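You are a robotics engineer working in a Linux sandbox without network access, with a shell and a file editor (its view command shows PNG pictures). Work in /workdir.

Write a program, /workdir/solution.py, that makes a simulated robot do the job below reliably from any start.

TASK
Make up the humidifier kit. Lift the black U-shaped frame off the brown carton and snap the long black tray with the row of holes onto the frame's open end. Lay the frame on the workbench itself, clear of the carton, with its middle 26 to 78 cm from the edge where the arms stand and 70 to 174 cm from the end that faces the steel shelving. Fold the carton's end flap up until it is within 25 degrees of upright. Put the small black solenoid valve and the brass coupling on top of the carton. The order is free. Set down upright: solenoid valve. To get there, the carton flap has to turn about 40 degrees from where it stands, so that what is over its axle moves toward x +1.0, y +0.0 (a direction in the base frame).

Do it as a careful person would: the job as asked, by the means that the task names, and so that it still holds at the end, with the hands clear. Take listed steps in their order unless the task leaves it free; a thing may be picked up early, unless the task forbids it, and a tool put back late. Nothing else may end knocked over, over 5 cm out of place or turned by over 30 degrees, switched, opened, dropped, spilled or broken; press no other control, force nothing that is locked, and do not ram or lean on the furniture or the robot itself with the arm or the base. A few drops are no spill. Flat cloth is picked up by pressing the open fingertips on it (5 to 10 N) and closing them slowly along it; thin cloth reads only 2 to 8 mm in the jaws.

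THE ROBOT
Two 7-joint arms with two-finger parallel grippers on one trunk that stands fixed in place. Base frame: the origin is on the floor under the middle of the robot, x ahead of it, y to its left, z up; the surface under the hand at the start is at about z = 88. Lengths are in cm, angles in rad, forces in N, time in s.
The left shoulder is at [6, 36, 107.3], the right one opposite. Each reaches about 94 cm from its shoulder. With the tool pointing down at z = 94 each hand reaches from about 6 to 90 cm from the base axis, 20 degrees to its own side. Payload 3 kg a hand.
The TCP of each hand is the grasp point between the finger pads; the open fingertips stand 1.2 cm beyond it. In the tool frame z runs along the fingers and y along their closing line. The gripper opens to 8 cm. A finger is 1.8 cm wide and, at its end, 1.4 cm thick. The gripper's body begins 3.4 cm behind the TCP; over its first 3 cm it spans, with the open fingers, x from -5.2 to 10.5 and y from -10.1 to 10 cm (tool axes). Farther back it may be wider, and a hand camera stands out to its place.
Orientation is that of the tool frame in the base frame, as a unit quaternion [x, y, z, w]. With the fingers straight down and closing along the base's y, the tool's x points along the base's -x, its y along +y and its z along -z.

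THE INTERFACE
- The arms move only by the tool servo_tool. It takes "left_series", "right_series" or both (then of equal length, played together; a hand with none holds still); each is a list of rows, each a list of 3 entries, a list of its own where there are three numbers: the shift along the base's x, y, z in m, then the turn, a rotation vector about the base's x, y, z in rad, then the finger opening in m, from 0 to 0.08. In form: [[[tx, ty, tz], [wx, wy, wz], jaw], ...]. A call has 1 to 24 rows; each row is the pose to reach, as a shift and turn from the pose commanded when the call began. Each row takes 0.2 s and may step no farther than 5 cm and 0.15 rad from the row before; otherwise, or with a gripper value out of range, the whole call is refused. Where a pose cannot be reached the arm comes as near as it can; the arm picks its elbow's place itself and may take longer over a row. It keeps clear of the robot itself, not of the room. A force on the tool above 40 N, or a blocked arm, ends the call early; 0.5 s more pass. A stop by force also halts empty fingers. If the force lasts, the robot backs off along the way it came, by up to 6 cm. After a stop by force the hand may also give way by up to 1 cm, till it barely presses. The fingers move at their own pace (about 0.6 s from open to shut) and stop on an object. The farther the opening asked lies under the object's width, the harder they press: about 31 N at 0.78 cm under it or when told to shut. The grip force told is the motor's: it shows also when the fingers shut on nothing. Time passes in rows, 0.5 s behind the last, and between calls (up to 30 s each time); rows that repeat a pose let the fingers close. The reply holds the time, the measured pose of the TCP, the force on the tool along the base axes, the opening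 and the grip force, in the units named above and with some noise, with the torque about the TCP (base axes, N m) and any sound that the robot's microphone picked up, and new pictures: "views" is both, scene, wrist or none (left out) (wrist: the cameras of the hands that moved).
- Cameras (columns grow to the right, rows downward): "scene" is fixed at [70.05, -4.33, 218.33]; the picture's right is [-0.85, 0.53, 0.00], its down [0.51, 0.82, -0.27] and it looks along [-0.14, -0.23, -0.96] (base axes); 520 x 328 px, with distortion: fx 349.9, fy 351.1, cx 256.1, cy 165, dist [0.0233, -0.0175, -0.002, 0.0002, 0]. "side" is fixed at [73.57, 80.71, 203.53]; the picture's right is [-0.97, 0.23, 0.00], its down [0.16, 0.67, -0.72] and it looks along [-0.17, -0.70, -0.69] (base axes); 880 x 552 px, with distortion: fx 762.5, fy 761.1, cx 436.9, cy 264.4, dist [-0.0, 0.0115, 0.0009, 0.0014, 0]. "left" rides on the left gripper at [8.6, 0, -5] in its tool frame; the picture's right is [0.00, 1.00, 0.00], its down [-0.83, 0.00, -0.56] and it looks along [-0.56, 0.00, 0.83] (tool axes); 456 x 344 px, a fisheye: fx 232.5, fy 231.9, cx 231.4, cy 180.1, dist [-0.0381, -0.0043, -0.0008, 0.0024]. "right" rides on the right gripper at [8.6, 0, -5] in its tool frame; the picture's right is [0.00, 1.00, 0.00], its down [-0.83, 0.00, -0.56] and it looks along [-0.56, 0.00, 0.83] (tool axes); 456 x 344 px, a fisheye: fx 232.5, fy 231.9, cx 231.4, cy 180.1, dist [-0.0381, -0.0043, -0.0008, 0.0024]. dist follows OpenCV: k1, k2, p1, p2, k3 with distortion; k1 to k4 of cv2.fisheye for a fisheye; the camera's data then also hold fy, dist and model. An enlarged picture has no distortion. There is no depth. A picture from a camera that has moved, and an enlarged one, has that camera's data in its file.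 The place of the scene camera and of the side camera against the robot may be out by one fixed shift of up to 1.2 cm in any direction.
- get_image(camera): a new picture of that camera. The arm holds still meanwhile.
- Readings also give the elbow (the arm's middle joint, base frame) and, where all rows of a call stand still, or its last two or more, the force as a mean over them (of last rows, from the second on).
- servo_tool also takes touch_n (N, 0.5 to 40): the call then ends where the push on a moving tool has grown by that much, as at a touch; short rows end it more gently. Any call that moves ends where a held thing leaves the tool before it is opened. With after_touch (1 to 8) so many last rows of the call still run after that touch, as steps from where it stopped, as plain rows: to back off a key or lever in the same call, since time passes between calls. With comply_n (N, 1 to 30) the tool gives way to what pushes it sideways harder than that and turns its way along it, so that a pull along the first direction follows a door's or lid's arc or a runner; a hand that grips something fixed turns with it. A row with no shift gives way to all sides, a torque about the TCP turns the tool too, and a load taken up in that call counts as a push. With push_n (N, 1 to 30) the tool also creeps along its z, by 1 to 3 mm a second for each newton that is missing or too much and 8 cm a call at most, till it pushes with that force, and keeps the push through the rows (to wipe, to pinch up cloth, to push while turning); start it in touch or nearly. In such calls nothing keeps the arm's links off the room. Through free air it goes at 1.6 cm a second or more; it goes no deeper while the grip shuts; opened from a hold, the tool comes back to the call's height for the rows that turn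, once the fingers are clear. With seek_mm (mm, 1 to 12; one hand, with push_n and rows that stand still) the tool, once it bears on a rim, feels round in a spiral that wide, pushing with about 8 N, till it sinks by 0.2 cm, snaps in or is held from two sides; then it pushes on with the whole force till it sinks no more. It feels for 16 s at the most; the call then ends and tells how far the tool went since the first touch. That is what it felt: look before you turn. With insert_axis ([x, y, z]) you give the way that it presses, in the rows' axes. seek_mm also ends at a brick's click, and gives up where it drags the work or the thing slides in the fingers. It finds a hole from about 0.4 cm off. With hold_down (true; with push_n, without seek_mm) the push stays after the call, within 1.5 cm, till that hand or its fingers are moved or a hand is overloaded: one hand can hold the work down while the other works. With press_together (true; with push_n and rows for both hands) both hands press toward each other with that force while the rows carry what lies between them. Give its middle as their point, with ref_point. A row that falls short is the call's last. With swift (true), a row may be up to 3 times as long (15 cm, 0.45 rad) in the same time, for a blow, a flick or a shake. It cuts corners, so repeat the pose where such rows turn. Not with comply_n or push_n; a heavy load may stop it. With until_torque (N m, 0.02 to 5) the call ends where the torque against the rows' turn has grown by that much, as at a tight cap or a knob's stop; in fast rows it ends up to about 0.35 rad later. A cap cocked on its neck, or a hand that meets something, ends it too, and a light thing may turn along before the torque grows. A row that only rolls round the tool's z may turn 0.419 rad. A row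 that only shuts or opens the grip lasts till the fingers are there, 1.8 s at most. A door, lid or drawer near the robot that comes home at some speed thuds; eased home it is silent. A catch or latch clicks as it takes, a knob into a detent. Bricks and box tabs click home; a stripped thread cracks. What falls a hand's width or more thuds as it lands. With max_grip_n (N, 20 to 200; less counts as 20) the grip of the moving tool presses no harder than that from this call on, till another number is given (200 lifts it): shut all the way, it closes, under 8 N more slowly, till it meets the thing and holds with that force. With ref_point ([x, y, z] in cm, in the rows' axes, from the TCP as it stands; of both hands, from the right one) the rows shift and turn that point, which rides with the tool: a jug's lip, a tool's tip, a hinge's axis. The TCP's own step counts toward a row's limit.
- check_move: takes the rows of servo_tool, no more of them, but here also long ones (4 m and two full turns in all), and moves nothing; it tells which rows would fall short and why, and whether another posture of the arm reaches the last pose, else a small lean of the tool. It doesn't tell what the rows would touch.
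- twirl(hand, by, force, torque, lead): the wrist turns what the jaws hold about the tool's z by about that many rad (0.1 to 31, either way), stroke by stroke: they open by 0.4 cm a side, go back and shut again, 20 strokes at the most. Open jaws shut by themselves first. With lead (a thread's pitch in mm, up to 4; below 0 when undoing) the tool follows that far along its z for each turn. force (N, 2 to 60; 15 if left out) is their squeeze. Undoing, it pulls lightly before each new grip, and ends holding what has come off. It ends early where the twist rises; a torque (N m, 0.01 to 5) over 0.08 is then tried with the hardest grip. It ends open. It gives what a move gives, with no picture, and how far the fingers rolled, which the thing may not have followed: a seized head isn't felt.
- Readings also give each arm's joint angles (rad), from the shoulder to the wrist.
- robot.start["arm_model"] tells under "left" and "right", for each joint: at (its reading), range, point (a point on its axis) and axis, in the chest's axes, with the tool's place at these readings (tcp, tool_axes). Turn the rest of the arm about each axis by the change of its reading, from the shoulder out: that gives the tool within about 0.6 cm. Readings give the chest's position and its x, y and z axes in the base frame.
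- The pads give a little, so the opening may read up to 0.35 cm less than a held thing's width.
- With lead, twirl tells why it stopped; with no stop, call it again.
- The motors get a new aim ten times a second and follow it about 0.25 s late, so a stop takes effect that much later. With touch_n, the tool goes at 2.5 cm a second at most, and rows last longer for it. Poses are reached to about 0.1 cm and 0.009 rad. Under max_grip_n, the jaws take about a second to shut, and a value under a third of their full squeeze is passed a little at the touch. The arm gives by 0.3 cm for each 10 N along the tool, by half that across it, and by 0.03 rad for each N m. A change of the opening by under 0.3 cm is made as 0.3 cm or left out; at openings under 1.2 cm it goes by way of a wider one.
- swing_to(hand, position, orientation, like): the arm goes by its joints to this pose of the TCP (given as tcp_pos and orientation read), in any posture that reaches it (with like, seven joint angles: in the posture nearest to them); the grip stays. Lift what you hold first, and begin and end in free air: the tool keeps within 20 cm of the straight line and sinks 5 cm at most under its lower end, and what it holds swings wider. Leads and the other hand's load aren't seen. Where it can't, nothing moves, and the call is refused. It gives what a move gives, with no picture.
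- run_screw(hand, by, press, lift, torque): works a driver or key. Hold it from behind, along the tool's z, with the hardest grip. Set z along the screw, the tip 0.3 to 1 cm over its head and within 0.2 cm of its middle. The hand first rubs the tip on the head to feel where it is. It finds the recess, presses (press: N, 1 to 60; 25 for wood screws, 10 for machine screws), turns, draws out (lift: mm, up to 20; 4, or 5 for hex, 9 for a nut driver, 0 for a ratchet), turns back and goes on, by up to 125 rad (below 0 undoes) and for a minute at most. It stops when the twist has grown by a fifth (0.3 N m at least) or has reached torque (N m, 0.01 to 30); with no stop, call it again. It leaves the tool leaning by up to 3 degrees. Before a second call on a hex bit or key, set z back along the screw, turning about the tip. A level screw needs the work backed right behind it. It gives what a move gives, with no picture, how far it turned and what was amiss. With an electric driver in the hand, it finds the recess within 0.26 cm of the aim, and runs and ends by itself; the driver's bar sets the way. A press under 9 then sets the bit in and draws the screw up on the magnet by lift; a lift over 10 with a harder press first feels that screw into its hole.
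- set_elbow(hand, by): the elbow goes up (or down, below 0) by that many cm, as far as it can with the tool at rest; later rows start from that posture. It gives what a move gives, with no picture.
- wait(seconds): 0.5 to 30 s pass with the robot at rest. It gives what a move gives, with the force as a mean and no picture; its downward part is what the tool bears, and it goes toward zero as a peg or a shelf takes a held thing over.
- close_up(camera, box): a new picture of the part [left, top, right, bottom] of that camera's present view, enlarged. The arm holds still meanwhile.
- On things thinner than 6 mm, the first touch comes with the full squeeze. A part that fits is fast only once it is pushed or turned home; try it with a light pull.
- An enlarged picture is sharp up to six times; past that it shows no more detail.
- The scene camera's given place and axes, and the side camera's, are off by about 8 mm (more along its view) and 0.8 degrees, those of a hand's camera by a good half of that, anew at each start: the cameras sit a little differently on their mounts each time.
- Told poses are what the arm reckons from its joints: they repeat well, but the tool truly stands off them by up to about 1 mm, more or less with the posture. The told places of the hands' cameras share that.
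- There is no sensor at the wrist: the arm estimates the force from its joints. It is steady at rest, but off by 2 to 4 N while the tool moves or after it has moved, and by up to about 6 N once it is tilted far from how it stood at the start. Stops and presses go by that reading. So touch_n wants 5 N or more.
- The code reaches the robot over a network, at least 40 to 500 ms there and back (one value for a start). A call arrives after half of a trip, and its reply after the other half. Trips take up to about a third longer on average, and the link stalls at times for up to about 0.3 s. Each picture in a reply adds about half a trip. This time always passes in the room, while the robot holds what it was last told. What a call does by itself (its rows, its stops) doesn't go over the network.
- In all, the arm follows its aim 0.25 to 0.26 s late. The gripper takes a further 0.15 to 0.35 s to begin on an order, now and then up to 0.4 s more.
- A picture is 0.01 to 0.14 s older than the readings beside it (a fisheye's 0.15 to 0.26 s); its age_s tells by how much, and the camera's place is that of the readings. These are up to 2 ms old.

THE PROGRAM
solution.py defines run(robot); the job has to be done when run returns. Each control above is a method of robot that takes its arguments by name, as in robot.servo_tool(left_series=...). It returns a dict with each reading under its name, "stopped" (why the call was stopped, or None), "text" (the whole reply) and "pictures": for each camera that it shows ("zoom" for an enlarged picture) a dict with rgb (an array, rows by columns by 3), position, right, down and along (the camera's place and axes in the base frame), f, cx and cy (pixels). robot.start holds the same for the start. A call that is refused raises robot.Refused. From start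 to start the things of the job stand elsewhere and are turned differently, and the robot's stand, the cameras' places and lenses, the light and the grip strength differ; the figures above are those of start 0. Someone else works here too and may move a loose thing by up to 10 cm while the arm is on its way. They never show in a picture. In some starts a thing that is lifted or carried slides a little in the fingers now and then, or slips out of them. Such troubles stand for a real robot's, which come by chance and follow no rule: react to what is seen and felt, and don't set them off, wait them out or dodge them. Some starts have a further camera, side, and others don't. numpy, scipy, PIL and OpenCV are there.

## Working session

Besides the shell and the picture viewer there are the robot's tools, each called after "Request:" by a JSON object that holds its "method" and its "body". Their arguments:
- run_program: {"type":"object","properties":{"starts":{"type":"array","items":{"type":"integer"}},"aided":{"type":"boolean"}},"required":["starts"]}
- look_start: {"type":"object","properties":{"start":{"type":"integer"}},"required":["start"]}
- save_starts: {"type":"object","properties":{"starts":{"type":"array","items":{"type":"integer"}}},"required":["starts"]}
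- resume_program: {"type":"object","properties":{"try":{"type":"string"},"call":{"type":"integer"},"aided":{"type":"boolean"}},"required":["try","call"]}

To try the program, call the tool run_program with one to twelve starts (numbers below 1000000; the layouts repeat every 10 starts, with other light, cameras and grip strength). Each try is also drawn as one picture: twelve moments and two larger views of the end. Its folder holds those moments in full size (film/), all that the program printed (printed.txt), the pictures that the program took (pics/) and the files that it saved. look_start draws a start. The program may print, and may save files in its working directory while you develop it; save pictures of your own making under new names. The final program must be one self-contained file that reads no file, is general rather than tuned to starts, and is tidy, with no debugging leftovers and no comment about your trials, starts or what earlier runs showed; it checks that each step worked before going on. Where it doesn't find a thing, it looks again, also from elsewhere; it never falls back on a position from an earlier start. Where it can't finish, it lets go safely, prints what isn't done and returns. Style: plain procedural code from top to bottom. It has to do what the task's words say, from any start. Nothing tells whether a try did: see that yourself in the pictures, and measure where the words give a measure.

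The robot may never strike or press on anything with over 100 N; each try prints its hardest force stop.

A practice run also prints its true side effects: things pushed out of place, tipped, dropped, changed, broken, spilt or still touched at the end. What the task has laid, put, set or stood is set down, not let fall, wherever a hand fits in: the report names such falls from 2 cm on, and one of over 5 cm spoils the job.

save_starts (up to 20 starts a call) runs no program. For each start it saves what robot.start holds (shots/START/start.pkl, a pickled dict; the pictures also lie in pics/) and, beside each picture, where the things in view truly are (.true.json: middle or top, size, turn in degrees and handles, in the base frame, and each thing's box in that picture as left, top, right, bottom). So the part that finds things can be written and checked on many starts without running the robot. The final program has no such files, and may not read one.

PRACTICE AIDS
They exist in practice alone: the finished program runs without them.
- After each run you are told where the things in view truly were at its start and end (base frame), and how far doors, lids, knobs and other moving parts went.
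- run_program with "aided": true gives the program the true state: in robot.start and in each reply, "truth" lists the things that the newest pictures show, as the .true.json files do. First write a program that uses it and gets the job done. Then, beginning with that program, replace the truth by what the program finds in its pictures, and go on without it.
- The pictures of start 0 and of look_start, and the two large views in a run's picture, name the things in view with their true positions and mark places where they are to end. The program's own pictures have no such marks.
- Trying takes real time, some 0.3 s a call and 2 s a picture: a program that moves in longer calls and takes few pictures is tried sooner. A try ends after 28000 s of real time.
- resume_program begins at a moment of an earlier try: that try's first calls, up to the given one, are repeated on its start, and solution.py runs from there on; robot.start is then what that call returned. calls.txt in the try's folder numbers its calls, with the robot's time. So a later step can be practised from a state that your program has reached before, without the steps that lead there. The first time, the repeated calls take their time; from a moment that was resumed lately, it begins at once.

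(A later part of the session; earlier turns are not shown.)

Request:
{"method": "run_program", "body": {"starts": [35,44,55,57,79,81,89,92,95], "aided": true}}

```text
start 35: the program ran to its end; ended at 299 s after 157 calls; force stops 0; side effects: none; picture: runs/075_start35/film.png
truly, at the start (base frame, cm): new pad frame middle [48.0, 5.2, 95.8], turned 180.0 degrees; grey workbench top [77.0, -25.0, 88.0], turned -90.0 degrees; carton flap middle [26.1, 8.0, 89.7], turned to 45.0 degrees (shut 0.0, open 170.0); brass coupling middle [41.2, -72.7, 89.4], turned -113.0 degrees; water panel carton middle [45.1, 8.0, 90.5], turned 0.0 degrees; solenoid valve middle [51.7, -34.1, 90.9], turned 6.0 degrees; clean distribution tray middle [50.0, -25.0, 90.5], turned 0.0 degrees; tuck tongue middle [25.1, 8.0, 91.9], turned to -0.0 degrees (shut 0.0, open 95.0)
truly, at the end (base frame, cm): new pad frame middle [80.1, 6.1, 90.8], turned -180.0 degrees; grey workbench top [77.0, -25.0, 88.0], turned -90.0 degrees; carton flap middle [26.1, 8.0, 89.7], turned to 44.5 degrees (shut 0.0, open 170.0); brass coupling middle [40.1, 3.0, 94.4], turned -30.0 degrees; water panel carton middle [45.1, 8.0, 90.5], turned 0.0 degrees; solenoid valve middle [51.7, -34.1, 90.9], turned 6.0 degrees; tuck tongue middle [25.1, 8.0, 91.9], turned to -0.0 degrees (shut 0.0, open 95.0); clean distribution tray middle [50.0, -25.0, 90.5], turned 0.0 degrees; ink pad middle [60.4, 58.5, 88.6], turned -90.0 degrees
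truly, parts that move: carton flap turns from 0 (shut) to 170 (open) degrees: 45 at the start, 44.5 to 45 on the way, 44.5 at the end; tuck tongue turns from 0 (shut) to 95 (open) degrees: -0 at the start, -0 to -0 on the way, -0 at the end; power switch turns from 0 (shut) to 70 (open) degrees: 0 at the start, 0 to 0 on the way, 0 at the end; ink pad lid turns from 0 (shut) to 180 (open) degrees: 180 at the start, 180 to 180 on the way, 180 at the end; parcel scale tare button slides from 0 (shut) to 2 (open) mm: -0 at the start, -0 to -0 on the way, -0 at the end; spray bottle trigger turns from 0 (shut) to 20 (open) degrees: -0 at the start, -0 to -0 on the way, -0 at the end; humidity dial turns from 0 (shut) to 270 (open) degrees: 0 at the start, 0 to 0 on the way, 0 at the end; blower switch turns from 0 (shut) to 70 (open) degrees: 0 at the start, 0 to 0 on the way, 0 at the end
['t0', 'slip[39.94,', '-44.28,', '92.72]', 't0', 't0']

start 44: the program ran to its end; ended at 234 s after 129 calls; force stops 0; side effects: none; picture: runs/075_start44/film.png
truly, at the start (base frame, cm): new pad frame middle [53.0, -4.8, 95.8], turned 180.0 degrees; grey workbench top [82.0, -35.0, 88.0], turned -90.0 degrees; carton flap middle [31.1, -2.0, 89.7], turned to 45.0 degrees (shut 0.0, open 170.0); brass coupling middle [32.8, -55.9, 89.4], turned 145.0 degrees; water panel carton middle [50.1, -2.0, 90.5], turned 0.0 degrees; solenoid valve middle [79.4, -55.5, 90.9], turned -49.0 degrees; clean distribution tray middle [55.0, -35.0, 90.5], turned 0.0 degrees; ink pad middle [65.4, 48.5, 88.6], turned -90.0 degrees; ink pad lid middle [72.8, 48.5, 88.2], turned to 180.0 degrees (shut 0.0, open 180.0)
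truly, at the end (base frame, cm): new pad frame middle [87.2, 3.2, 90.8], turned -165.0 degrees; grey workbench top [82.0, -35.0, 88.0], turned -90.0 degrees; carton flap middle [31.1, -2.0, 89.7], turned to 44.5 degrees (shut 0.0, open 170.0); brass coupling middle [45.3, -7.0, 94.4], turned -60.0 degrees; water panel carton middle [50.1, -2.0, 90.5], turned 0.0 degrees; solenoid valve middle [79.4, -55.5, 90.9], turned -49.0 degrees; tuck tongue middle [30.1, -2.0, 91.9], turned to -0.0 degrees (shut 0.0, open 95.0); clean distribution tray middle [55.0, -35.0, 90.5], turned 0.0 degrees; ink pad middle [65.4, 48.5, 88.6], turned -90.0 degrees; cleaning cloth middle [45.5, 70.4, 88.3], its own corners [[31.1, 83.5, 88.3], [32.5, 56.7, 88.6], [59.7, 57.8, 88.1], [59.0, 84.4, 88.3]], 96% lying open
truly, parts that move: carton flap turns from 0 (shut) to 170 (open) degrees: 45 at the start, 44.5 to 45 on the way, 44.5 at the end; ink pad lid turns from 0 (shut) to 180 (open) degrees: 180 at the start, 180 to 180 on the way, 180 at the end; tuck tongue turns from 0 (shut) to 95 (open) degrees: -0 at the start, -0 to -0 on the way, -0 at the end; parcel scale tare button slides from 0 (shut) to 2 (open) mm: -0 at the start, -0 to -0 on the way, -0 at the end; spray bottle trigger turns from 0 (shut) to 20 (open) degrees: -0 at the start, -0 to -0 on the way, -0 at the end; power switch turns from 0 (shut) to 70 (open) degrees: 0 at the start, 0 to 0 on the way, 0 at the end
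['t0', 't0']

start 55: the program ran to its end; ended at 294 s after 157 calls; force stops 0; side effects: pipe coupling tipped; picture: runs/075_start55/film.png
truly, at the start (base frame, cm): new pad frame middle [48.0, 5.2, 95.8], turned 180.0 degrees; grey workbench top [77.0, -25.0, 88.0], turned -90.0 degrees; carton flap middle [26.1, 8.0, 89.7], turned to 45.0 degrees (shut 0.0, open 170.0); brass coupling middle [41.2, -72.7, 89.4], turned -113.0 degrees; water panel carton middle [45.1, 8.0, 90.5], turned 0.0 degrees; solenoid valve middle [51.7, -34.1, 90.9], turned 6.0 degrees; clean distribution tray middle [50.0, -25.0, 90.5], turned 0.0 degrees; tuck tongue middle [25.1, 8.0, 91.9], turned to -0.0 degrees (shut 0.0, open 95.0)
truly, at the end (base frame, cm): new pad frame middle [79.3, 6.9, 90.8], turned 180.0 degrees; grey workbench top [77.0, -25.0, 88.0], turned -90.0 degrees; carton flap middle [26.1, 8.0, 89.7], turned to 44.8 degrees (shut 0.0, open 170.0); brass coupling middle [40.4, 3.3, 94.3], turned -31.0 degrees; water panel carton middle [45.1, 8.0, 90.5], turned 0.0 degrees; solenoid valve middle [51.7, -34.1, 90.9], turned 6.0 degrees; tuck tongue middle [25.1, 8.0, 91.9], turned to -0.0 degrees (shut 0.0, open 95.0); clean distribution tray middle [50.0, -25.0, 90.5], turned 0.0 degrees; ink pad middle [60.4, 58.5, 88.6], turned -90.0 degrees
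truly, parts that move: carton flap turns from 0 (shut) to 170 (open) degrees: 45 at the start, 44.8 to 45 on the way, 44.8 at the end; tuck tongue turns from 0 (shut) to 95 (open) degrees: -0 at the start, -0 to -0 on the way, -0 at the end; power switch turns from 0 (shut) to 70 (open) degrees: 0 at the start, 0 to 0 on the way, 0 at the end; ink pad lid turns from 0 (shut) to 180 (open) degrees: 180 at the start, 180 to 180 on the way, 180 at the end; parcel scale tare button slides from 0 (shut) to 2 (open) mm: -0 at the start, -0 to -0 on the way, -0 at the end; spray bottle trigger turns from 0 (shut) to 20 (open) degrees: -0 at the start, -0 to -0 on the way, -0 at the end; humidity dial turns from 0 (shut) to 270 (open) degrees: 0 at the start, 0 to 0 on the way, 0 at the end; blower switch turns from 0 (shut) to 70 (open) degrees: 0 at the start, 0 to 0 on the way, 0 at the end
['t0', 'slip[40.19,', '-42.37,', '92.8]', 't61', 't60']

start 57: the program ran to its end; ended at 359 s after 210 calls; force stops 0; side effects: none; picture: runs/075_start57/film.png
truly, at the start (base frame, cm): new pad frame middle [48.0, 0.2, 95.8], turned 180.0 degrees; grey workbench top [77.0, -30.0, 88.0], turned -90.0 degrees; carton flap middle [26.1, 3.0, 89.7], turned to 45.0 degrees (shut 0.0, open 170.0); brass coupling middle [38.7, -70.0, 89.4], turned 134.0 degrees; water panel carton middle [45.1, 3.0, 90.5], turned 0.0 degrees; solenoid valve middle [52.9, -51.2, 90.9], turned -148.0 degrees; clean distribution tray middle [50.0, -30.0, 90.5], turned 0.0 degrees
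truly, at the end (base frame, cm): new pad frame middle [79.5, 3.7, 90.8], turned -180.0 degrees; grey workbench top [77.0, -30.0, 88.0], turned -90.0 degrees; carton flap middle [26.1, 3.0, 89.7], turned to 44.8 degrees (shut 0.0, open 170.0); brass coupling middle [40.3, -2.0, 94.4], turned -60.0 degrees; water panel carton middle [45.1, 3.0, 90.5], turned 0.0 degrees; solenoid valve middle [52.9, -51.2, 90.9], turned -148.0 degrees; tuck tongue middle [25.1, 3.0, 91.9], turned to -0.0 degrees (shut 0.0, open 95.0); clean distribution tray middle [50.0, -30.0, 90.5], turned 0.0 degrees; ink pad middle [60.4, 53.5, 88.6], turned -90.0 degrees; rubber stamp middle [64.0, 65.0, 91.9], turned -86.0 degrees; ink pad lid middle [67.8, 53.5, 88.2], turned to 180.0 degrees (shut 0.0, open 180.0)
truly, parts that move: carton flap turns from 0 (shut) to 170 (open) degrees: 45 at the start, 44.8 to 45 on the way, 44.8 at the end; ink pad lid turns from 0 (shut) to 180 (open) degrees: 180 at the start, 180 to 180 on the way, 180 at the end; tuck tongue turns from 0 (shut) to 95 (open) degrees: -0 at the start, -0 to -0 on the way, -0 at the end; parcel scale tare button slides from 0 (shut) to 2 (open) mm: -0 at the start, -0 to -0 on the way, -0 at the end; spray bottle trigger turns from 0 (shut) to 20 (open) degrees: -0 at the start, -0 to -0 on the way, -0 at the end; power switch turns from 0 (shut) to 70 (open) degrees: 0 at the start, 0 to 0 on the way, 0 at the end; humidity dial turns from 0 (shut) to 270 (open) degrees: 0 at the start, 0 to 0 on the way, 0 at the end; blower switch turns from 0 (shut) to 70 (open) degrees: 0 at the start, 0 to 0 on the way, 0 at the end
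['t0', 'slip[38.67,', '-70.01,', '92.77]', 't0', 'slip[38.65,', '-67.48,', '92.77]', 't0', 'slip[38.19,', '-60.81,', '93.42]', 't0', 't0']

start 79: the program ran to its end; ended at 221 s after 129 calls; force stops 0; side effects: none; picture: runs/075_start79/film.png
truly, at the start (base frame, cm): new pad frame middle [48.0, 0.2, 95.8], turned 180.0 degrees; grey workbench top [77.0, -30.0, 88.0], turned -90.0 degrees; carton flap middle [26.1, 3.0, 89.7], turned to 45.0 degrees (shut 0.0, open 170.0); brass coupling middle [58.0, -64.5, 89.4], turned -171.0 degrees; water panel carton middle [45.1, 3.0, 90.5], turned 0.0 degrees; solenoid valve middle [71.7, -25.5, 90.9], turned 33.0 degrees; clean distribution tray middle [50.0, -30.0, 90.5], turned 0.0 degrees; tuck tongue middle [25.1, 3.0, 91.9], turned to -0.0 degrees (shut 0.0, open 95.0)
truly, at the end (base frame, cm): new pad frame middle [80.1, 0.3, 90.8], turned 180.0 degrees; grey workbench top [77.0, -30.0, 88.0], turned -90.0 degrees; carton flap middle [26.1, 3.0, 89.7], turned to 44.2 degrees (shut 0.0, open 170.0); brass coupling middle [40.1, -2.1, 94.4], turned -60.0 degrees; water panel carton middle [45.1, 3.0, 90.5], turned 0.0 degrees; solenoid valve middle [71.7, -25.5, 90.9], turned 33.0 degrees; tuck tongue middle [25.1, 3.0, 92.0], turned to -0.0 degrees (shut 0.0, open 95.0); clean distribution tray middle [50.0, -30.0, 90.5], turned 0.0 degrees; ink pad middle [60.4, 53.5, 88.6], turned -90.0 degrees; rubber stamp middle [64.0, 65.0, 91.9], turned -86.0 degrees; ink pad lid middle [67.8, 53.5, 88.2], turned to 180.0 degrees (shut 0.0, open 180.0)
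truly, parts that move: carton flap turns from 0 (shut) to 170 (open) degrees: 45 at the start, 44.2 to 45 on the way, 44.2 at the end; tuck tongue turns from 0 (shut) to 95 (open) degrees: -0 at the start, -0 to -0 on the way, -0 at the end; ink pad lid turns from 0 (shut) to 180 (open) degrees: 180 at the start, 180 to 180 on the way, 180 at the end; parcel scale tare button slides from 0 (shut) to 2 (open) mm: -0 at the start, -0 to -0 on the way, -0 at the end; spray bottle trigger turns from 0 (shut) to 20 (open) degrees: -0 at the start, -0 to -0 on the way, -0 at the end; power switch turns from 0 (shut) to 70 (open) degrees: 0 at the start, 0 to 0 on the way, 0 at the end; humidity dial turns from 0 (shut) to 270 (open) degrees: 0 at the start, 0 to 0 on the way, 0 at the end; blower switch turns from 0 (shut) to 70 (open) degrees: 0 at the start, 0 to 0 on the way, 0 at the end
['t0', 't0']

start 81: the program ran to its end; ended at 245 s after 149 calls; force stops 0; side effects: none; picture: runs/075_start81/film.png
truly, at the start (base frame, cm): new pad frame middle [48.0, -4.8, 95.8], turned 180.0 degrees; grey workbench top [77.0, -35.0, 88.0], turned -90.0 degrees; carton flap middle [26.1, -2.0, 89.7], turned to 45.0 degrees (shut 0.0, open 170.0); brass coupling middle [68.6, -58.8, 89.4], turned -162.0 degrees; water panel carton middle [45.1, -2.0, 90.5], turned 0.0 degrees; solenoid valve middle [74.4, -32.7, 90.9], turned -81.0 degrees; tuck tongue middle [25.1, -2.0, 91.9], turned to -0.0 degrees (shut 0.0, open 95.0); clean distribution tray middle [50.0, -35.0, 90.5], turned 0.0 degrees
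truly, at the end (base frame, cm): new pad frame middle [79.7, -3.9, 90.8], turned 180.0 degrees; grey workbench top [77.0, -35.0, 88.0], turned -90.0 degrees; carton flap middle [26.1, -2.0, 89.7], turned to 44.7 degrees (shut 0.0, open 170.0); brass coupling middle [39.9, -7.0, 94.4], turned -59.0 degrees; water panel carton middle [45.1, -2.0, 90.5], turned 0.0 degrees; solenoid valve middle [74.4, -32.7, 90.9], turned -81.0 degrees; tuck tongue middle [25.1, -2.0, 91.9], turned to -0.0 degrees (shut 0.0, open 95.0); clean distribution tray middle [50.0, -35.0, 90.5], turned 0.0 degrees; ink pad middle [60.4, 48.5, 88.6], turned -90.0 degrees; rubber stamp middle [64.0, 60.0, 91.9], turned -86.0 degrees; cleaning cloth middle [40.6, 70.4, 88.3], its own corners [[26.2, 83.5, 88.3], [27.5, 56.7, 88.6], [54.7, 57.8, 88.1], [54.0, 84.4, 88.3]], 96% lying open; ink pad lid middle [67.8, 48.5, 88.2], turned to 180.0 degrees (shut 0.0, open 180.0)
truly, parts that move: carton flap turns from 0 (shut) to 170 (open) degrees: 45 at the start, 44.7 to 45 on the way, 44.7 at the end; tuck tongue turns from 0 (shut) to 95 (open) degrees: -0 at the start, -0 to -0 on the way, -0 at the end; ink pad lid turns from 0 (shut) to 180 (open) degrees: 180 at the start, 180 to 180 on the way, 180 at the end; parcel scale tare button slides from 0 (shut) to 2 (open) mm: -0 at the start, -0 to -0 on the way, -0 at the end; spray bottle trigger turns from 0 (shut) to 20 (open) degrees: -0 at the start, -0 to -0 on the way, -0 at the end; power switch turns from 0 (shut) to 70 (open) degrees: 0 at the start, 0 to 0 on the way, 0 at the end; humidity dial turns from 0 (shut) to 270 (open) degrees: 0 at the start, 0 to 0 on the way, 0 at the end; water valve lever turns from 0 (shut) to 90 (open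) degrees: 0 at the start, 0 to 0 on the way, 0 at the end
['t0', 't0', 't0']

start 89: the program ran to its end; ended at 267 s after 152 calls; force stops 0; side effects: pipe coupling tipped; picture: runs/075_start89/film.png
truly, at the start (base frame, cm): new pad frame middle [48.0, 0.2, 95.8], turned 180.0 degrees; grey workbench top [77.0, -30.0, 88.0], turned -90.0 degrees; carton flap middle [26.1, 3.0, 89.7], turned to 45.0 degrees (shut 0.0, open 170.0); brass coupling middle [58.0, -64.5, 89.4], turned -171.0 degrees; water panel carton middle [45.1, 3.0, 90.5], turned 0.0 degrees; solenoid valve middle [71.7, -25.5, 90.9], turned 33.0 degrees; clean distribution tray middle [50.0, -30.0, 90.5], turned 0.0 degrees; tuck tongue middle [25.1, 3.0, 91.9], turned to -0.0 degrees (shut 0.0, open 95.0)
truly, at the end (base frame, cm): new pad frame middle [79.9, 1.6, 90.8], turned -180.0 degrees; grey workbench top [77.0, -30.0, 88.0], turned -90.0 degrees; carton flap middle [26.1, 3.0, 89.7], turned to 44.7 degrees (shut 0.0, open 170.0); brass coupling middle [40.1, -1.8, 94.3], turned -30.0 degrees; water panel carton middle [45.1, 3.0, 90.5], turned 0.0 degrees; solenoid valve middle [71.7, -25.5, 90.9], turned 33.0 degrees; tuck tongue middle [25.1, 3.0, 91.9], turned to -0.0 degrees (shut 0.0, open 95.0); clean distribution tray middle [50.0, -30.0, 90.5], turned 0.0 degrees; ink pad middle [60.4, 53.5, 88.6], turned -90.0 degrees; rubber stamp middle [64.0, 65.0, 91.9], turned -86.0 degrees; ink pad lid middle [67.8, 53.5, 88.2], turned to 180.0 degrees (shut 0.0, open 180.0)
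truly, parts that move: carton flap turns from 0 (shut) to 170 (open) degrees: 45 at the start, 44.7 to 45 on the way, 44.7 at the end; tuck tongue turns from 0 (shut) to 95 (open) degrees: -0 at the start, -0 to -0 on the way, -0 at the end; ink pad lid turns from 0 (shut) to 180 (open) degrees: 180 at the start, 180 to 180 on the way, 180 at the end; parcel scale tare button slides from 0 (shut) to 2 (open) mm: -0 at the start, -0 to -0 on the way, -0 at the end; spray bottle trigger turns from 0 (shut) to 20 (open) degrees: -0 at the start, -0 to -0 on the way, -0 at the end; power switch turns from 0 (shut) to 70 (open) degrees: 0 at the start, 0 to 0 on the way, 0 at the end; humidity dial turns from 0 (shut) to 270 (open) degrees: 0 at the start, 0 to 0 on the way, 0 at the end; blower switch turns from 0 (shut) to 70 (open) degrees: 0 at the start, 0 to 0 on the way, 0 at the end
['t0', 'slip[49.98,', '-64.46,', '92.83]', 't61', 't60']

start 92: the program ran to its end; ended at 287 s after 182 calls; force stops 0; side effects: pipe coupling tipped; picture: runs/075_start92/film.png
truly, at the start (base frame, cm): new pad frame middle [48.0, -4.8, 95.8], turned 180.0 degrees; grey workbench top [77.0, -35.0, 88.0], turned -90.0 degrees; carton flap middle [26.1, -2.0, 89.7], turned to 45.0 degrees (shut 0.0, open 170.0); brass coupling middle [36.0, -64.9, 89.4], turned -34.0 degrees; water panel carton middle [45.1, -2.0, 90.5], turned 0.0 degrees; solenoid valve middle [54.9, -47.7, 90.9], turned -19.0 degrees; clean distribution tray middle [50.0, -35.0, 90.5], turned 0.0 degrees; tuck tongue middle [25.1, -2.0, 91.9], turned to -0.0 degrees (shut 0.0, open 95.0)
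truly, at the end (base frame, cm): new pad frame middle [80.3, -3.5, 90.8], turned 180.0 degrees; grey workbench top [77.0, -35.0, 88.0], turned -90.0 degrees; carton flap middle [26.1, -2.0, 89.7], turned to 45.0 degrees (shut 0.0, open 170.0); brass coupling middle [40.0, -6.8, 94.3], turned 119.0 degrees; water panel carton middle [45.1, -2.0, 90.5], turned 0.0 degrees; solenoid valve middle [54.9, -47.7, 90.9], turned -19.0 degrees; tuck tongue middle [25.1, -2.0, 91.9], turned to -0.0 degrees (shut 0.0, open 95.0); clean distribution tray middle [50.2, -34.7, 90.5], turned -2.0 degrees; ink pad middle [60.4, 48.5, 88.6], turned -90.0 degrees; rubber stamp middle [64.0, 60.0, 91.9], turned -86.0 degrees; cleaning cloth middle [40.6, 70.4, 88.3], its own corners [[26.2, 83.5, 88.3], [27.5, 56.7, 88.6], [54.7, 57.8, 88.1], [54.0, 84.4, 88.3]], 96% lying open; ink pad lid middle [67.8, 48.5, 88.2], turned to 180.0 degrees (shut 0.0, open 180.0)
truly, parts that move: carton flap turns from 0 (shut) to 170 (open) degrees: 45 at the start, 45 to 45 on the way, 45 at the end; tuck tongue turns from 0 (shut) to 95 (open) degrees: -0 at the start, -0 to -0 on the way, -0 at the end; ink pad lid turns from 0 (shut) to 180 (open) degrees: 180 at the start, 180 to 180 on the way, 180 at the end; parcel scale tare button slides from 0 (shut) to 2 (open) mm: -0 at the start, -0 to -0 on the way, -0 at the end; spray bottle trigger turns from 0 (shut) to 20 (open) degrees: -0 at the start, -0 to -0 on the way, -0 at the end; power switch turns from 0 (shut) to 70 (open) degrees: 0 at the start, 0 to 0 on the way, 0 at the end; humidity dial turns from 0 (shut) to 270 (open) degrees: 0 at the start, 0 to 0 on the way, 0 at the end; water valve lever turns from 0 (shut) to 90 (open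) degrees: 0 at the start, 0 to 0 on the way, 0 at the end
['t0', 'slip[36.82,', '-52.75,', '92.79]', 't0', 'slip[38.3,', '-42.24,', '97.65]', 't61', 't61']

start 95: the program ran to its end; ended at 243 s after 128 calls; force stops 0; side effects: none; picture: runs/075_start95/film.png
truly, at the start (base frame, cm): new pad frame middle [48.0, 5.2, 95.8], turned 180.0 degrees; grey workbench top [77.0, -25.0, 88.0], turned -90.0 degrees; carton flap middle [26.1, 8.0, 89.7], turned to 45.0 degrees (shut 0.0, open 170.0); brass coupling middle [41.2, -72.7, 89.4], turned -113.0 degrees; water panel carton middle [45.1, 8.0, 90.5], turned 0.0 degrees; solenoid valve middle [51.7, -34.1, 90.9], turned 6.0 degrees; clean distribution tray middle [50.0, -25.0, 90.5], turned 0.0 degrees; tuck tongue middle [25.1, 8.0, 91.9], turned to -0.0 degrees (shut 0.0, open 95.0)
truly, at the end (base frame, cm): new pad frame middle [79.6, 6.1, 90.8], turned 180.0 degrees; grey workbench top [77.0, -25.0, 88.0], turned -90.0 degrees; carton flap middle [26.1, 8.0, 89.7], turned to 44.6 degrees (shut 0.0, open 170.0); brass coupling middle [39.8, 3.1, 94.4], turned -30.0 degrees; water panel carton middle [45.1, 8.0, 90.5], turned 0.0 degrees; solenoid valve middle [51.7, -34.1, 90.9], turned 6.0 degrees; tuck tongue middle [25.1, 8.0, 91.9], turned to -0.0 degrees (shut 0.0, open 95.0); clean distribution tray middle [50.0, -25.0, 90.5], turned 0.0 degrees; ink pad middle [60.4, 58.5, 88.6], turned -90.0 degrees
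truly, parts that move: carton flap turns from 0 (shut) to 170 (open) degrees: 45 at the start, 44.6 to 45 on the way, 44.6 at the end; tuck tongue turns from 0 (shut) to 95 (open) degrees: -0 at the start, -0 to -0 on the way, -0 at the end; power switch turns from 0 (shut) to 70 (open) degrees: 0 at the start, 0 to 0 on the way, 0 at the end; ink pad lid turns from 0 (shut) to 180 (open) degrees: 180 at the start, 180 to 180 on the way, 180 at the end; parcel scale tare button slides from 0 (shut) to 2 (open) mm: -0 at the start, -0 to -0 on the way, -0 at the end; spray bottle trigger turns from 0 (shut) to 20 (open) degrees: -0 at the start, -0 to -0 on the way, -0 at the end; humidity dial turns from 0 (shut) to 270 (open) degrees: 0 at the start, 0 to 0 on the way, 0 at the end; water valve lever turns from 0 (shut) to 90 (open) degrees: 0 at the start, 0 to 0 on the way, 0 at the end
['t0', 't0']
```

```bash
cd /workdir && ls && diff p4_v70.py p4_move.py; cat build.sh
```

```text
ba.py
build.sh
cal.pkl
ch1.py
ch2.py
ch3.py
clean.py
dbg.py
dl.py
ds.py
dv.py
e1.py
e10.py
e11.py
e12.py
e13.py
e14.py
e15.py
e16.py
e17.py
e18.py
e18v.py
e19.py
e2.py
e20.py
e20v.py
e21.py
e22.py
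e23.py
e24.py
e25.py
e26.py
e27.py
e28.py
e29.py
e3.py
e30.py
e31.py
e32.py
e33.py
e34.py
e35.py
e36.py
e37.py
e38.py
e39.py
e4.py
e40.py
e5.py
e6.py
e7.py
e8.py
e9.py
ed.py
final_v60.py
final_v70.py
lib.py
meas.py
mkprobe.py
mkprobe2.py
mont.py
p1_models.py
p1_old.py
p2_old.py
p2_vision.py
p3_find.py
p3_v60.py
p4_move.py
p4_v29.py
p4_v41.py
p4_v60.py
p4_v70.py
p5_job.py
p5_v29.py
p5_v41.py
p5_v60.py
p5_v70.py
pics
ref.pkl
refine.py
rev.py
rp.py
runs
shots
solution.py
start0
t1.py
t10.py
t11.py
t12.py
t13.py
t14.py
t15.py
t16.py
t17.py
t18.py
t19.py
t2.py
t20.py
t21.py
t22.py
t3.py
t31.py
t32.py
t33.py
t34.py
t35.py
t36.py
t37.py
t4.py
t40.py
t41.py
t42.py
t43.py
t44.py
t45.py
t46.py
t5.py
t6.py
t7.py
t8.py
t9.py
tile.py
v
v.sh
vB.py
113c113
<     """The same way, with each climb made straight up."""
---
>     """The same way at a gentle pace, with each climb made straight up."""
117c117,118
<         steps += (path(steps[-1], raised(steps[-1], rise), 0.7) if rise > 0.5 else []) + [pose]
---
>         steps += path(steps[-1], raised(steps[-1], rise), 0.7) if rise > 0.5 else []
>         steps += path(steps[-1], pose, 0.8)
#!/bin/bash
cat p1_models.py p2_vision.py p3_find.py p4_move.py p5_job.py > clean.py
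cat clean.py "$@" > solution.py
python3 -c "exec(open('solution.py').read())"
```

```bash
cd /workdir && cp p4_v70.py p4_move.py && ./build.sh && md5sum solution.py && wc -l p*_*.py && cat p4_move.py
```

```text
893e66778a26ddf3566167551216307c  solution.py
   166 p1_models.py
   155 p1_old.py
   262 p2_old.py
   260 p2_vision.py
   122 p3_find.py
   113 p3_v60.py
   251 p4_move.py
   239 p4_v29.py
   239 p4_v41.py
   251 p4_v60.py
   251 p4_v70.py
   457 p5_job.py
   399 p5_v29.py
   427 p5_v41.py
   436 p5_v60.py
   450 p5_v70.py
  4478 total


# ---------------------------------------------------------------- moving

DOWN = Rotation.from_quat([0, 1, 0, 0])
SHOULDERS = {"left": np.array([6.0, 36.0]), "right": np.array([6.0, -36.0])}
PARKS = {"left": np.array([40.0, 45.0, 122.0]), "right": np.array([40.0, -55.0, 122.0])}
OTHER = {"left": "right", "right": "left"}
NOW, JAWS, HELD, DROPPED = {}, {}, {}, set()


class Setback(Exception):
    """A step has not worked; the job goes on from a fresh look."""


def tool(hand):
    return np.array(NOW[hand + "_tcp_pos"], float), Rotation.from_quat(NOW[hand + "_orientation"])


def bearing(hand, point):
    x, y = point[:2] - SHOULDERS[hand]
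    return np.degrees(np.arctan2(y, x))


def farther(hand, pose, distance):
    return pose[0] + distance * unit(np.r_[pose[0][:2] - SHOULDERS[hand], 0]), pose[1]


def raised(pose, height):
    return pose[0] + height * UP, pose[1]


def withdrawn(pose, distance):
    return at(pose, -distance * UP), pose[1]


def path(start, goal, pace):
    """Poses from start to goal. Turns go by way of the neutral heading, which spares the wrist's stops."""
    a, b = ((pose[1] * DOWN.inv()).as_rotvec() for pose in (start, goal))
    count = int(max(np.linalg.norm(goal[0] - start[0]) / pace, np.linalg.norm(b - a) / 0.12)) + 1
    return [(start[0] + s * (goal[0] - start[0]), Rotation.from_rotvec(a + s * (b - a)) * DOWN)
            for s in np.arange(1, count + 1) / count]


def series(hand, poses):
    place, rotation = tool(hand)
    return {hand + "_series": [[((p - place) / 100).tolist(), (r * rotation.inv()).as_rotvec().tolist(), JAWS[hand] / 100]
                               for p, r in poses]}


def send(robot, hand, poses, **options):
    """Plays up to 24 poses and keeps track of what the hands hold. Tells whether the hand got to the last one."""
    NOW.update(robot.servo_tool(**series(hand, poses), **options))
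    stop = NOW["stopped"] or ""
    for holder, (name, seat) in list(HELD.items()):
        PLACES[name] = chain(tool(holder), seat)
        if NOW[holder + "_width"] < 1.5 or (holder == hand and "left the tool" in stop):
            del HELD[holder]
            DROPPED.add(name)
            PLACES[name] = settled(name, PLACES[name])
            raise Setback(f"the {name} slipped out of the hand")
    if stop and "touch_n" not in options:
        raise Setback(f"the {hand} arm was stopped")
    return not stop and "out of reach" not in NOW["text"]


def play(robot, hand, poses, **options):
    return all(send(robot, hand, poses[i:i + 24], **options) for i in range(0, len(poses), 24))


def move(robot, hand, goal, pace, **options):
    return play(robot, hand, path(tool(hand), goal, pace), **options)


def nudge(robot, hand, shift):
    place, rotation = tool(hand)
    send(robot, hand, [(place + shift, rotation)] * 2)


def set_jaw(robot, hand, opening):
    JAWS[hand] = opening
    send(robot, hand, [tool(hand)] * 4)


def hand_solids(opening):
    """Boxes in the tool frame around the gripper's body, its camera and its fingers."""
    tip = box((-0.9, 0.9), (opening / 2, opening / 2 + 1.5), (-0.6, 1.2))
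    link = box((-1, 1), (opening / 2 + 0.8, opening / 2 + 2.6), (-3.4, -0.6))
    housings = [box((-5.2, 5.2), (-10.1, 10.1), (-20, -3.4)), box((0, 11), (-5, 5), (-12, -3.4))]
    return housings + mirrored(tip, 1) + mirrored(link, 1)


def headroom(solids, pose):
    corners = at(pose, np.vstack(solids))
    return np.min(corners[:, 2] - level(corners))


def elbowroom(solids, pose, things):
    """How far the boxes around these solids, carried by the pose, stay from the things."""
    gaps = [np.inf]
    for name, place in things.items():
        points = at(chain(inverse(pose), place), SHAPES[name]["marks"][:, 0])
        gaps += [np.maximum(solid.min(0) - points, points - solid.max(0)).max(1).min() for solid in solids]
    return min(gaps)


def in_reach(robot, hand, poses):
    fewer = poses[:-4:len(poses) // 20 + 1] + poses[-4:]
    return "every row is in reach" in robot.check_move(**series(hand, fewer))["text"]


def stepped(poses):
    """The same way, with each climb made straight up."""
    steps = poses[:1]
    for pose in poses[1:]:
        rise = pose[0][2] - steps[-1][0][2]
        steps += (path(steps[-1], raised(steps[-1], rise), 0.7) if rise > 0.5 else []) + [pose]
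    return steps


def route(hand, goal):
    """Poses to the goal, over the straight line and clear of all things; None if there is no such way.

    A load is carried low, so that it doesn't fall far if it slips; a small one stays low until it has to climb.
    """
    name, seat = HELD.get(hand, (None, None))
    solids = hand_solids(NOW[hand + "_width"]) + ([body(name, seat)] if name else [])
    start, things = tool(hand), besides(name)
    pace, lowest, margin = (2.2, 3.2, 3.0) if name else (3.3, 7.0, 1.9)

    def room(pose):
        return min(headroom(solids, pose), elbowroom(solids, pose, things))

    def free_height(pose):
        floor = BENCH + lowest + pose[0][2] - at(pose, np.vstack(solids))[:, 2].min()
        heights = np.arange(max(floor, min(start[0][2], goal[0][2]) if name else pose[0][2]), BENCH + 45, 0.7)
        return next((z for z in heights if room(raised(pose, z - pose[0][2])) > margin), max(pose[0][2], BENCH + 45))

    if room(goal) < 0.2:
        return None
    line = [start] + path(start, goal, pace)
    past = np.subtract.outer(range(len(line)), range(len(line)))
    slopes = np.where((past < 0) & (name in SMALL), 99, pace)
    heights = np.array([free_height(pose) for pose in line])
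    heights[[0, -1]] = np.maximum(heights[[0, -1]], (start[0][2], goal[0][2]))
    heights = np.max(heights - slopes * np.maximum(np.abs(past) - 1, 0), axis=1)
    over = [raised(pose, z - pose[0][2]) for pose, z in zip(line, heights)]
    if name in SMALL:
        over = stepped(over)
    legs = ((path(start, over[0], pace), room(start)), (over, margin), (path(over[-1], goal, pace), room(goal)))
    if all(room(pose) > min(least, margin) - 0.6 for poses, least in legs for pose in poses):
        return [pose for poses, _ in legs for pose in poses]
    return None


def unstretch(robot, hand):
    """Draws the hand in if the elbow is nearly straight, where few ways lead on."""
    if NOW[hand + "_joint angles"][3] < 0.7:
        play(robot, hand, route(hand, raised(farther(hand, tool(hand), -8), 2)) or [])


def travel(robot, hand, options):
    """Each option is a list of poses. Goes to the first pose of the first option that can be done, and tells which."""
    unstretch(robot, hand)
    for index, (goal, *onward) in enumerate(options):
        poses = route(hand, goal)
        if poses and in_reach(robot, hand, poses + onward) and play(robot, hand, poses):
            if not onward or in_reach(robot, hand, onward):
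                return index
    return None


def go(robot, hand, options):
    index = travel(robot, hand, options)
    if index is None and options and park(robot, hand):
        index = travel(robot, hand, options)
    if index is None:
        raise Setback(f"the {hand} hand has no free way")
    return index


def park(robot, hand):
    """Takes an empty hand out of the way, and tells whether it has moved."""
    if hand in HELD or np.linalg.norm(tool(hand)[0] - PARKS[hand]) < 1:
        return False
    if travel(robot, hand, [[(PARKS[hand], DOWN)]]) is None:
        move(robot, hand, raised(tool(hand), max(PARKS[hand][2] - tool(hand)[0][2], 0)), 3)
        NOW.update(robot.swing_to(hand=hand, position=PARKS[hand].tolist(), orientation=DOWN.as_quat().tolist()))
    return True


# ---------------------------------------------------------------- looking

SIGHT = np.array([-0.378, 0.0, 0.926])
SURVEYS = {"left": ((48, -5), (48, 22), (78, 10), (48, 56)), "right": ((45, -30), (72, -25), (72, -60), (45, -62))}
VIEW_DISTANCES = {"frame": 32, "kit": 32, "carton": 32, "tray": 24, "valve": 20, "coupling": 20}


def photo(robot, hand):
    send(robot, hand, [tool(hand)] * 2, views="wrist")
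    return develop(NOW["pictures"][hand], hand, tool(hand), NOW[hand + "_width"])


def aims(lean, yaw, aside=0):
    """Turns of the tool for a view: the wanted one, then ones that reach farther."""
    return [turn("yz", lean - 12 * k, yaw + aside * (1 - 0.2 * k)) * DOWN for k in range(4)]


def look(robot, hand, target, distance, rotations):
    """A list with a picture of the target from the first of these views that is well in reach, or an empty list."""
    views = [(target - rotation.apply(far * SIGHT + LENS_PLACE), rotation)
             for far in (distance, distance + 7) for rotation in rotations]
    if travel(robot, hand, [[view, farther(hand, view, 2)] for view in views]) is None:
        return []
    return [dict(photo(robot, hand), aim=target)]


def survey(robot, hand):
    park(robot, OTHER[hand])
    park(robot, hand)
    return [picture for x, y in SURVEYS[hand] for picture in look(robot, hand, np.array([x, y, BENCH]), 42, aims(22, 0))]


def hand_for(name):
    return "left" if name in ("frame", "kit") or (name in SMALL and PLACES[name][0][1] > 20) else "right"


def inspect(robot, name):
    """Looks at a thing's last known place from three sides, and tells whether it is there or nearby."""
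    hand, target = hand_for(name), PLACES[name][0]
    park(robot, OTHER[hand])
    pictures = [picture for lean, aside in ((8, -55), (8, 55), (22, 0))
                for picture in look(robot, hand, target, VIEW_DISTANCES[name], aims(lean, bearing(hand, target), aside))]
    if len(pictures) < 2:
        return False
    found = recognise(pictures, name, 13) and (name != "kit" or tray_seated(pictures, PLACES["kit"]))
    if name == "kit" and not found and frame_is_bare(pictures):
        raise Setback("the tray has come off the frame")
    if name == "tray" and found and tilt(PLACES[name]) < 1:
        PLACES[name] = fit(pictures, SHAPES[name], PLACES[name], besides(name), FLAT, spans=(3, 2.5, 2, 2), learn=True)
    return found


def locate(robot, name):
    """Finds a thing where it was last seen, or else anywhere on the bench."""
    if name in PLACES and inspect(robot, name):
        return
    for hand in ("left", "right") if name in ("frame", "kit", "carton") else ("right", "left"):
        if hand not in HELD and recognise(survey(robot, hand), name, 34) and inspect(robot, name):
            return
    raise Setback(f"the {name} is not to be seen")
```

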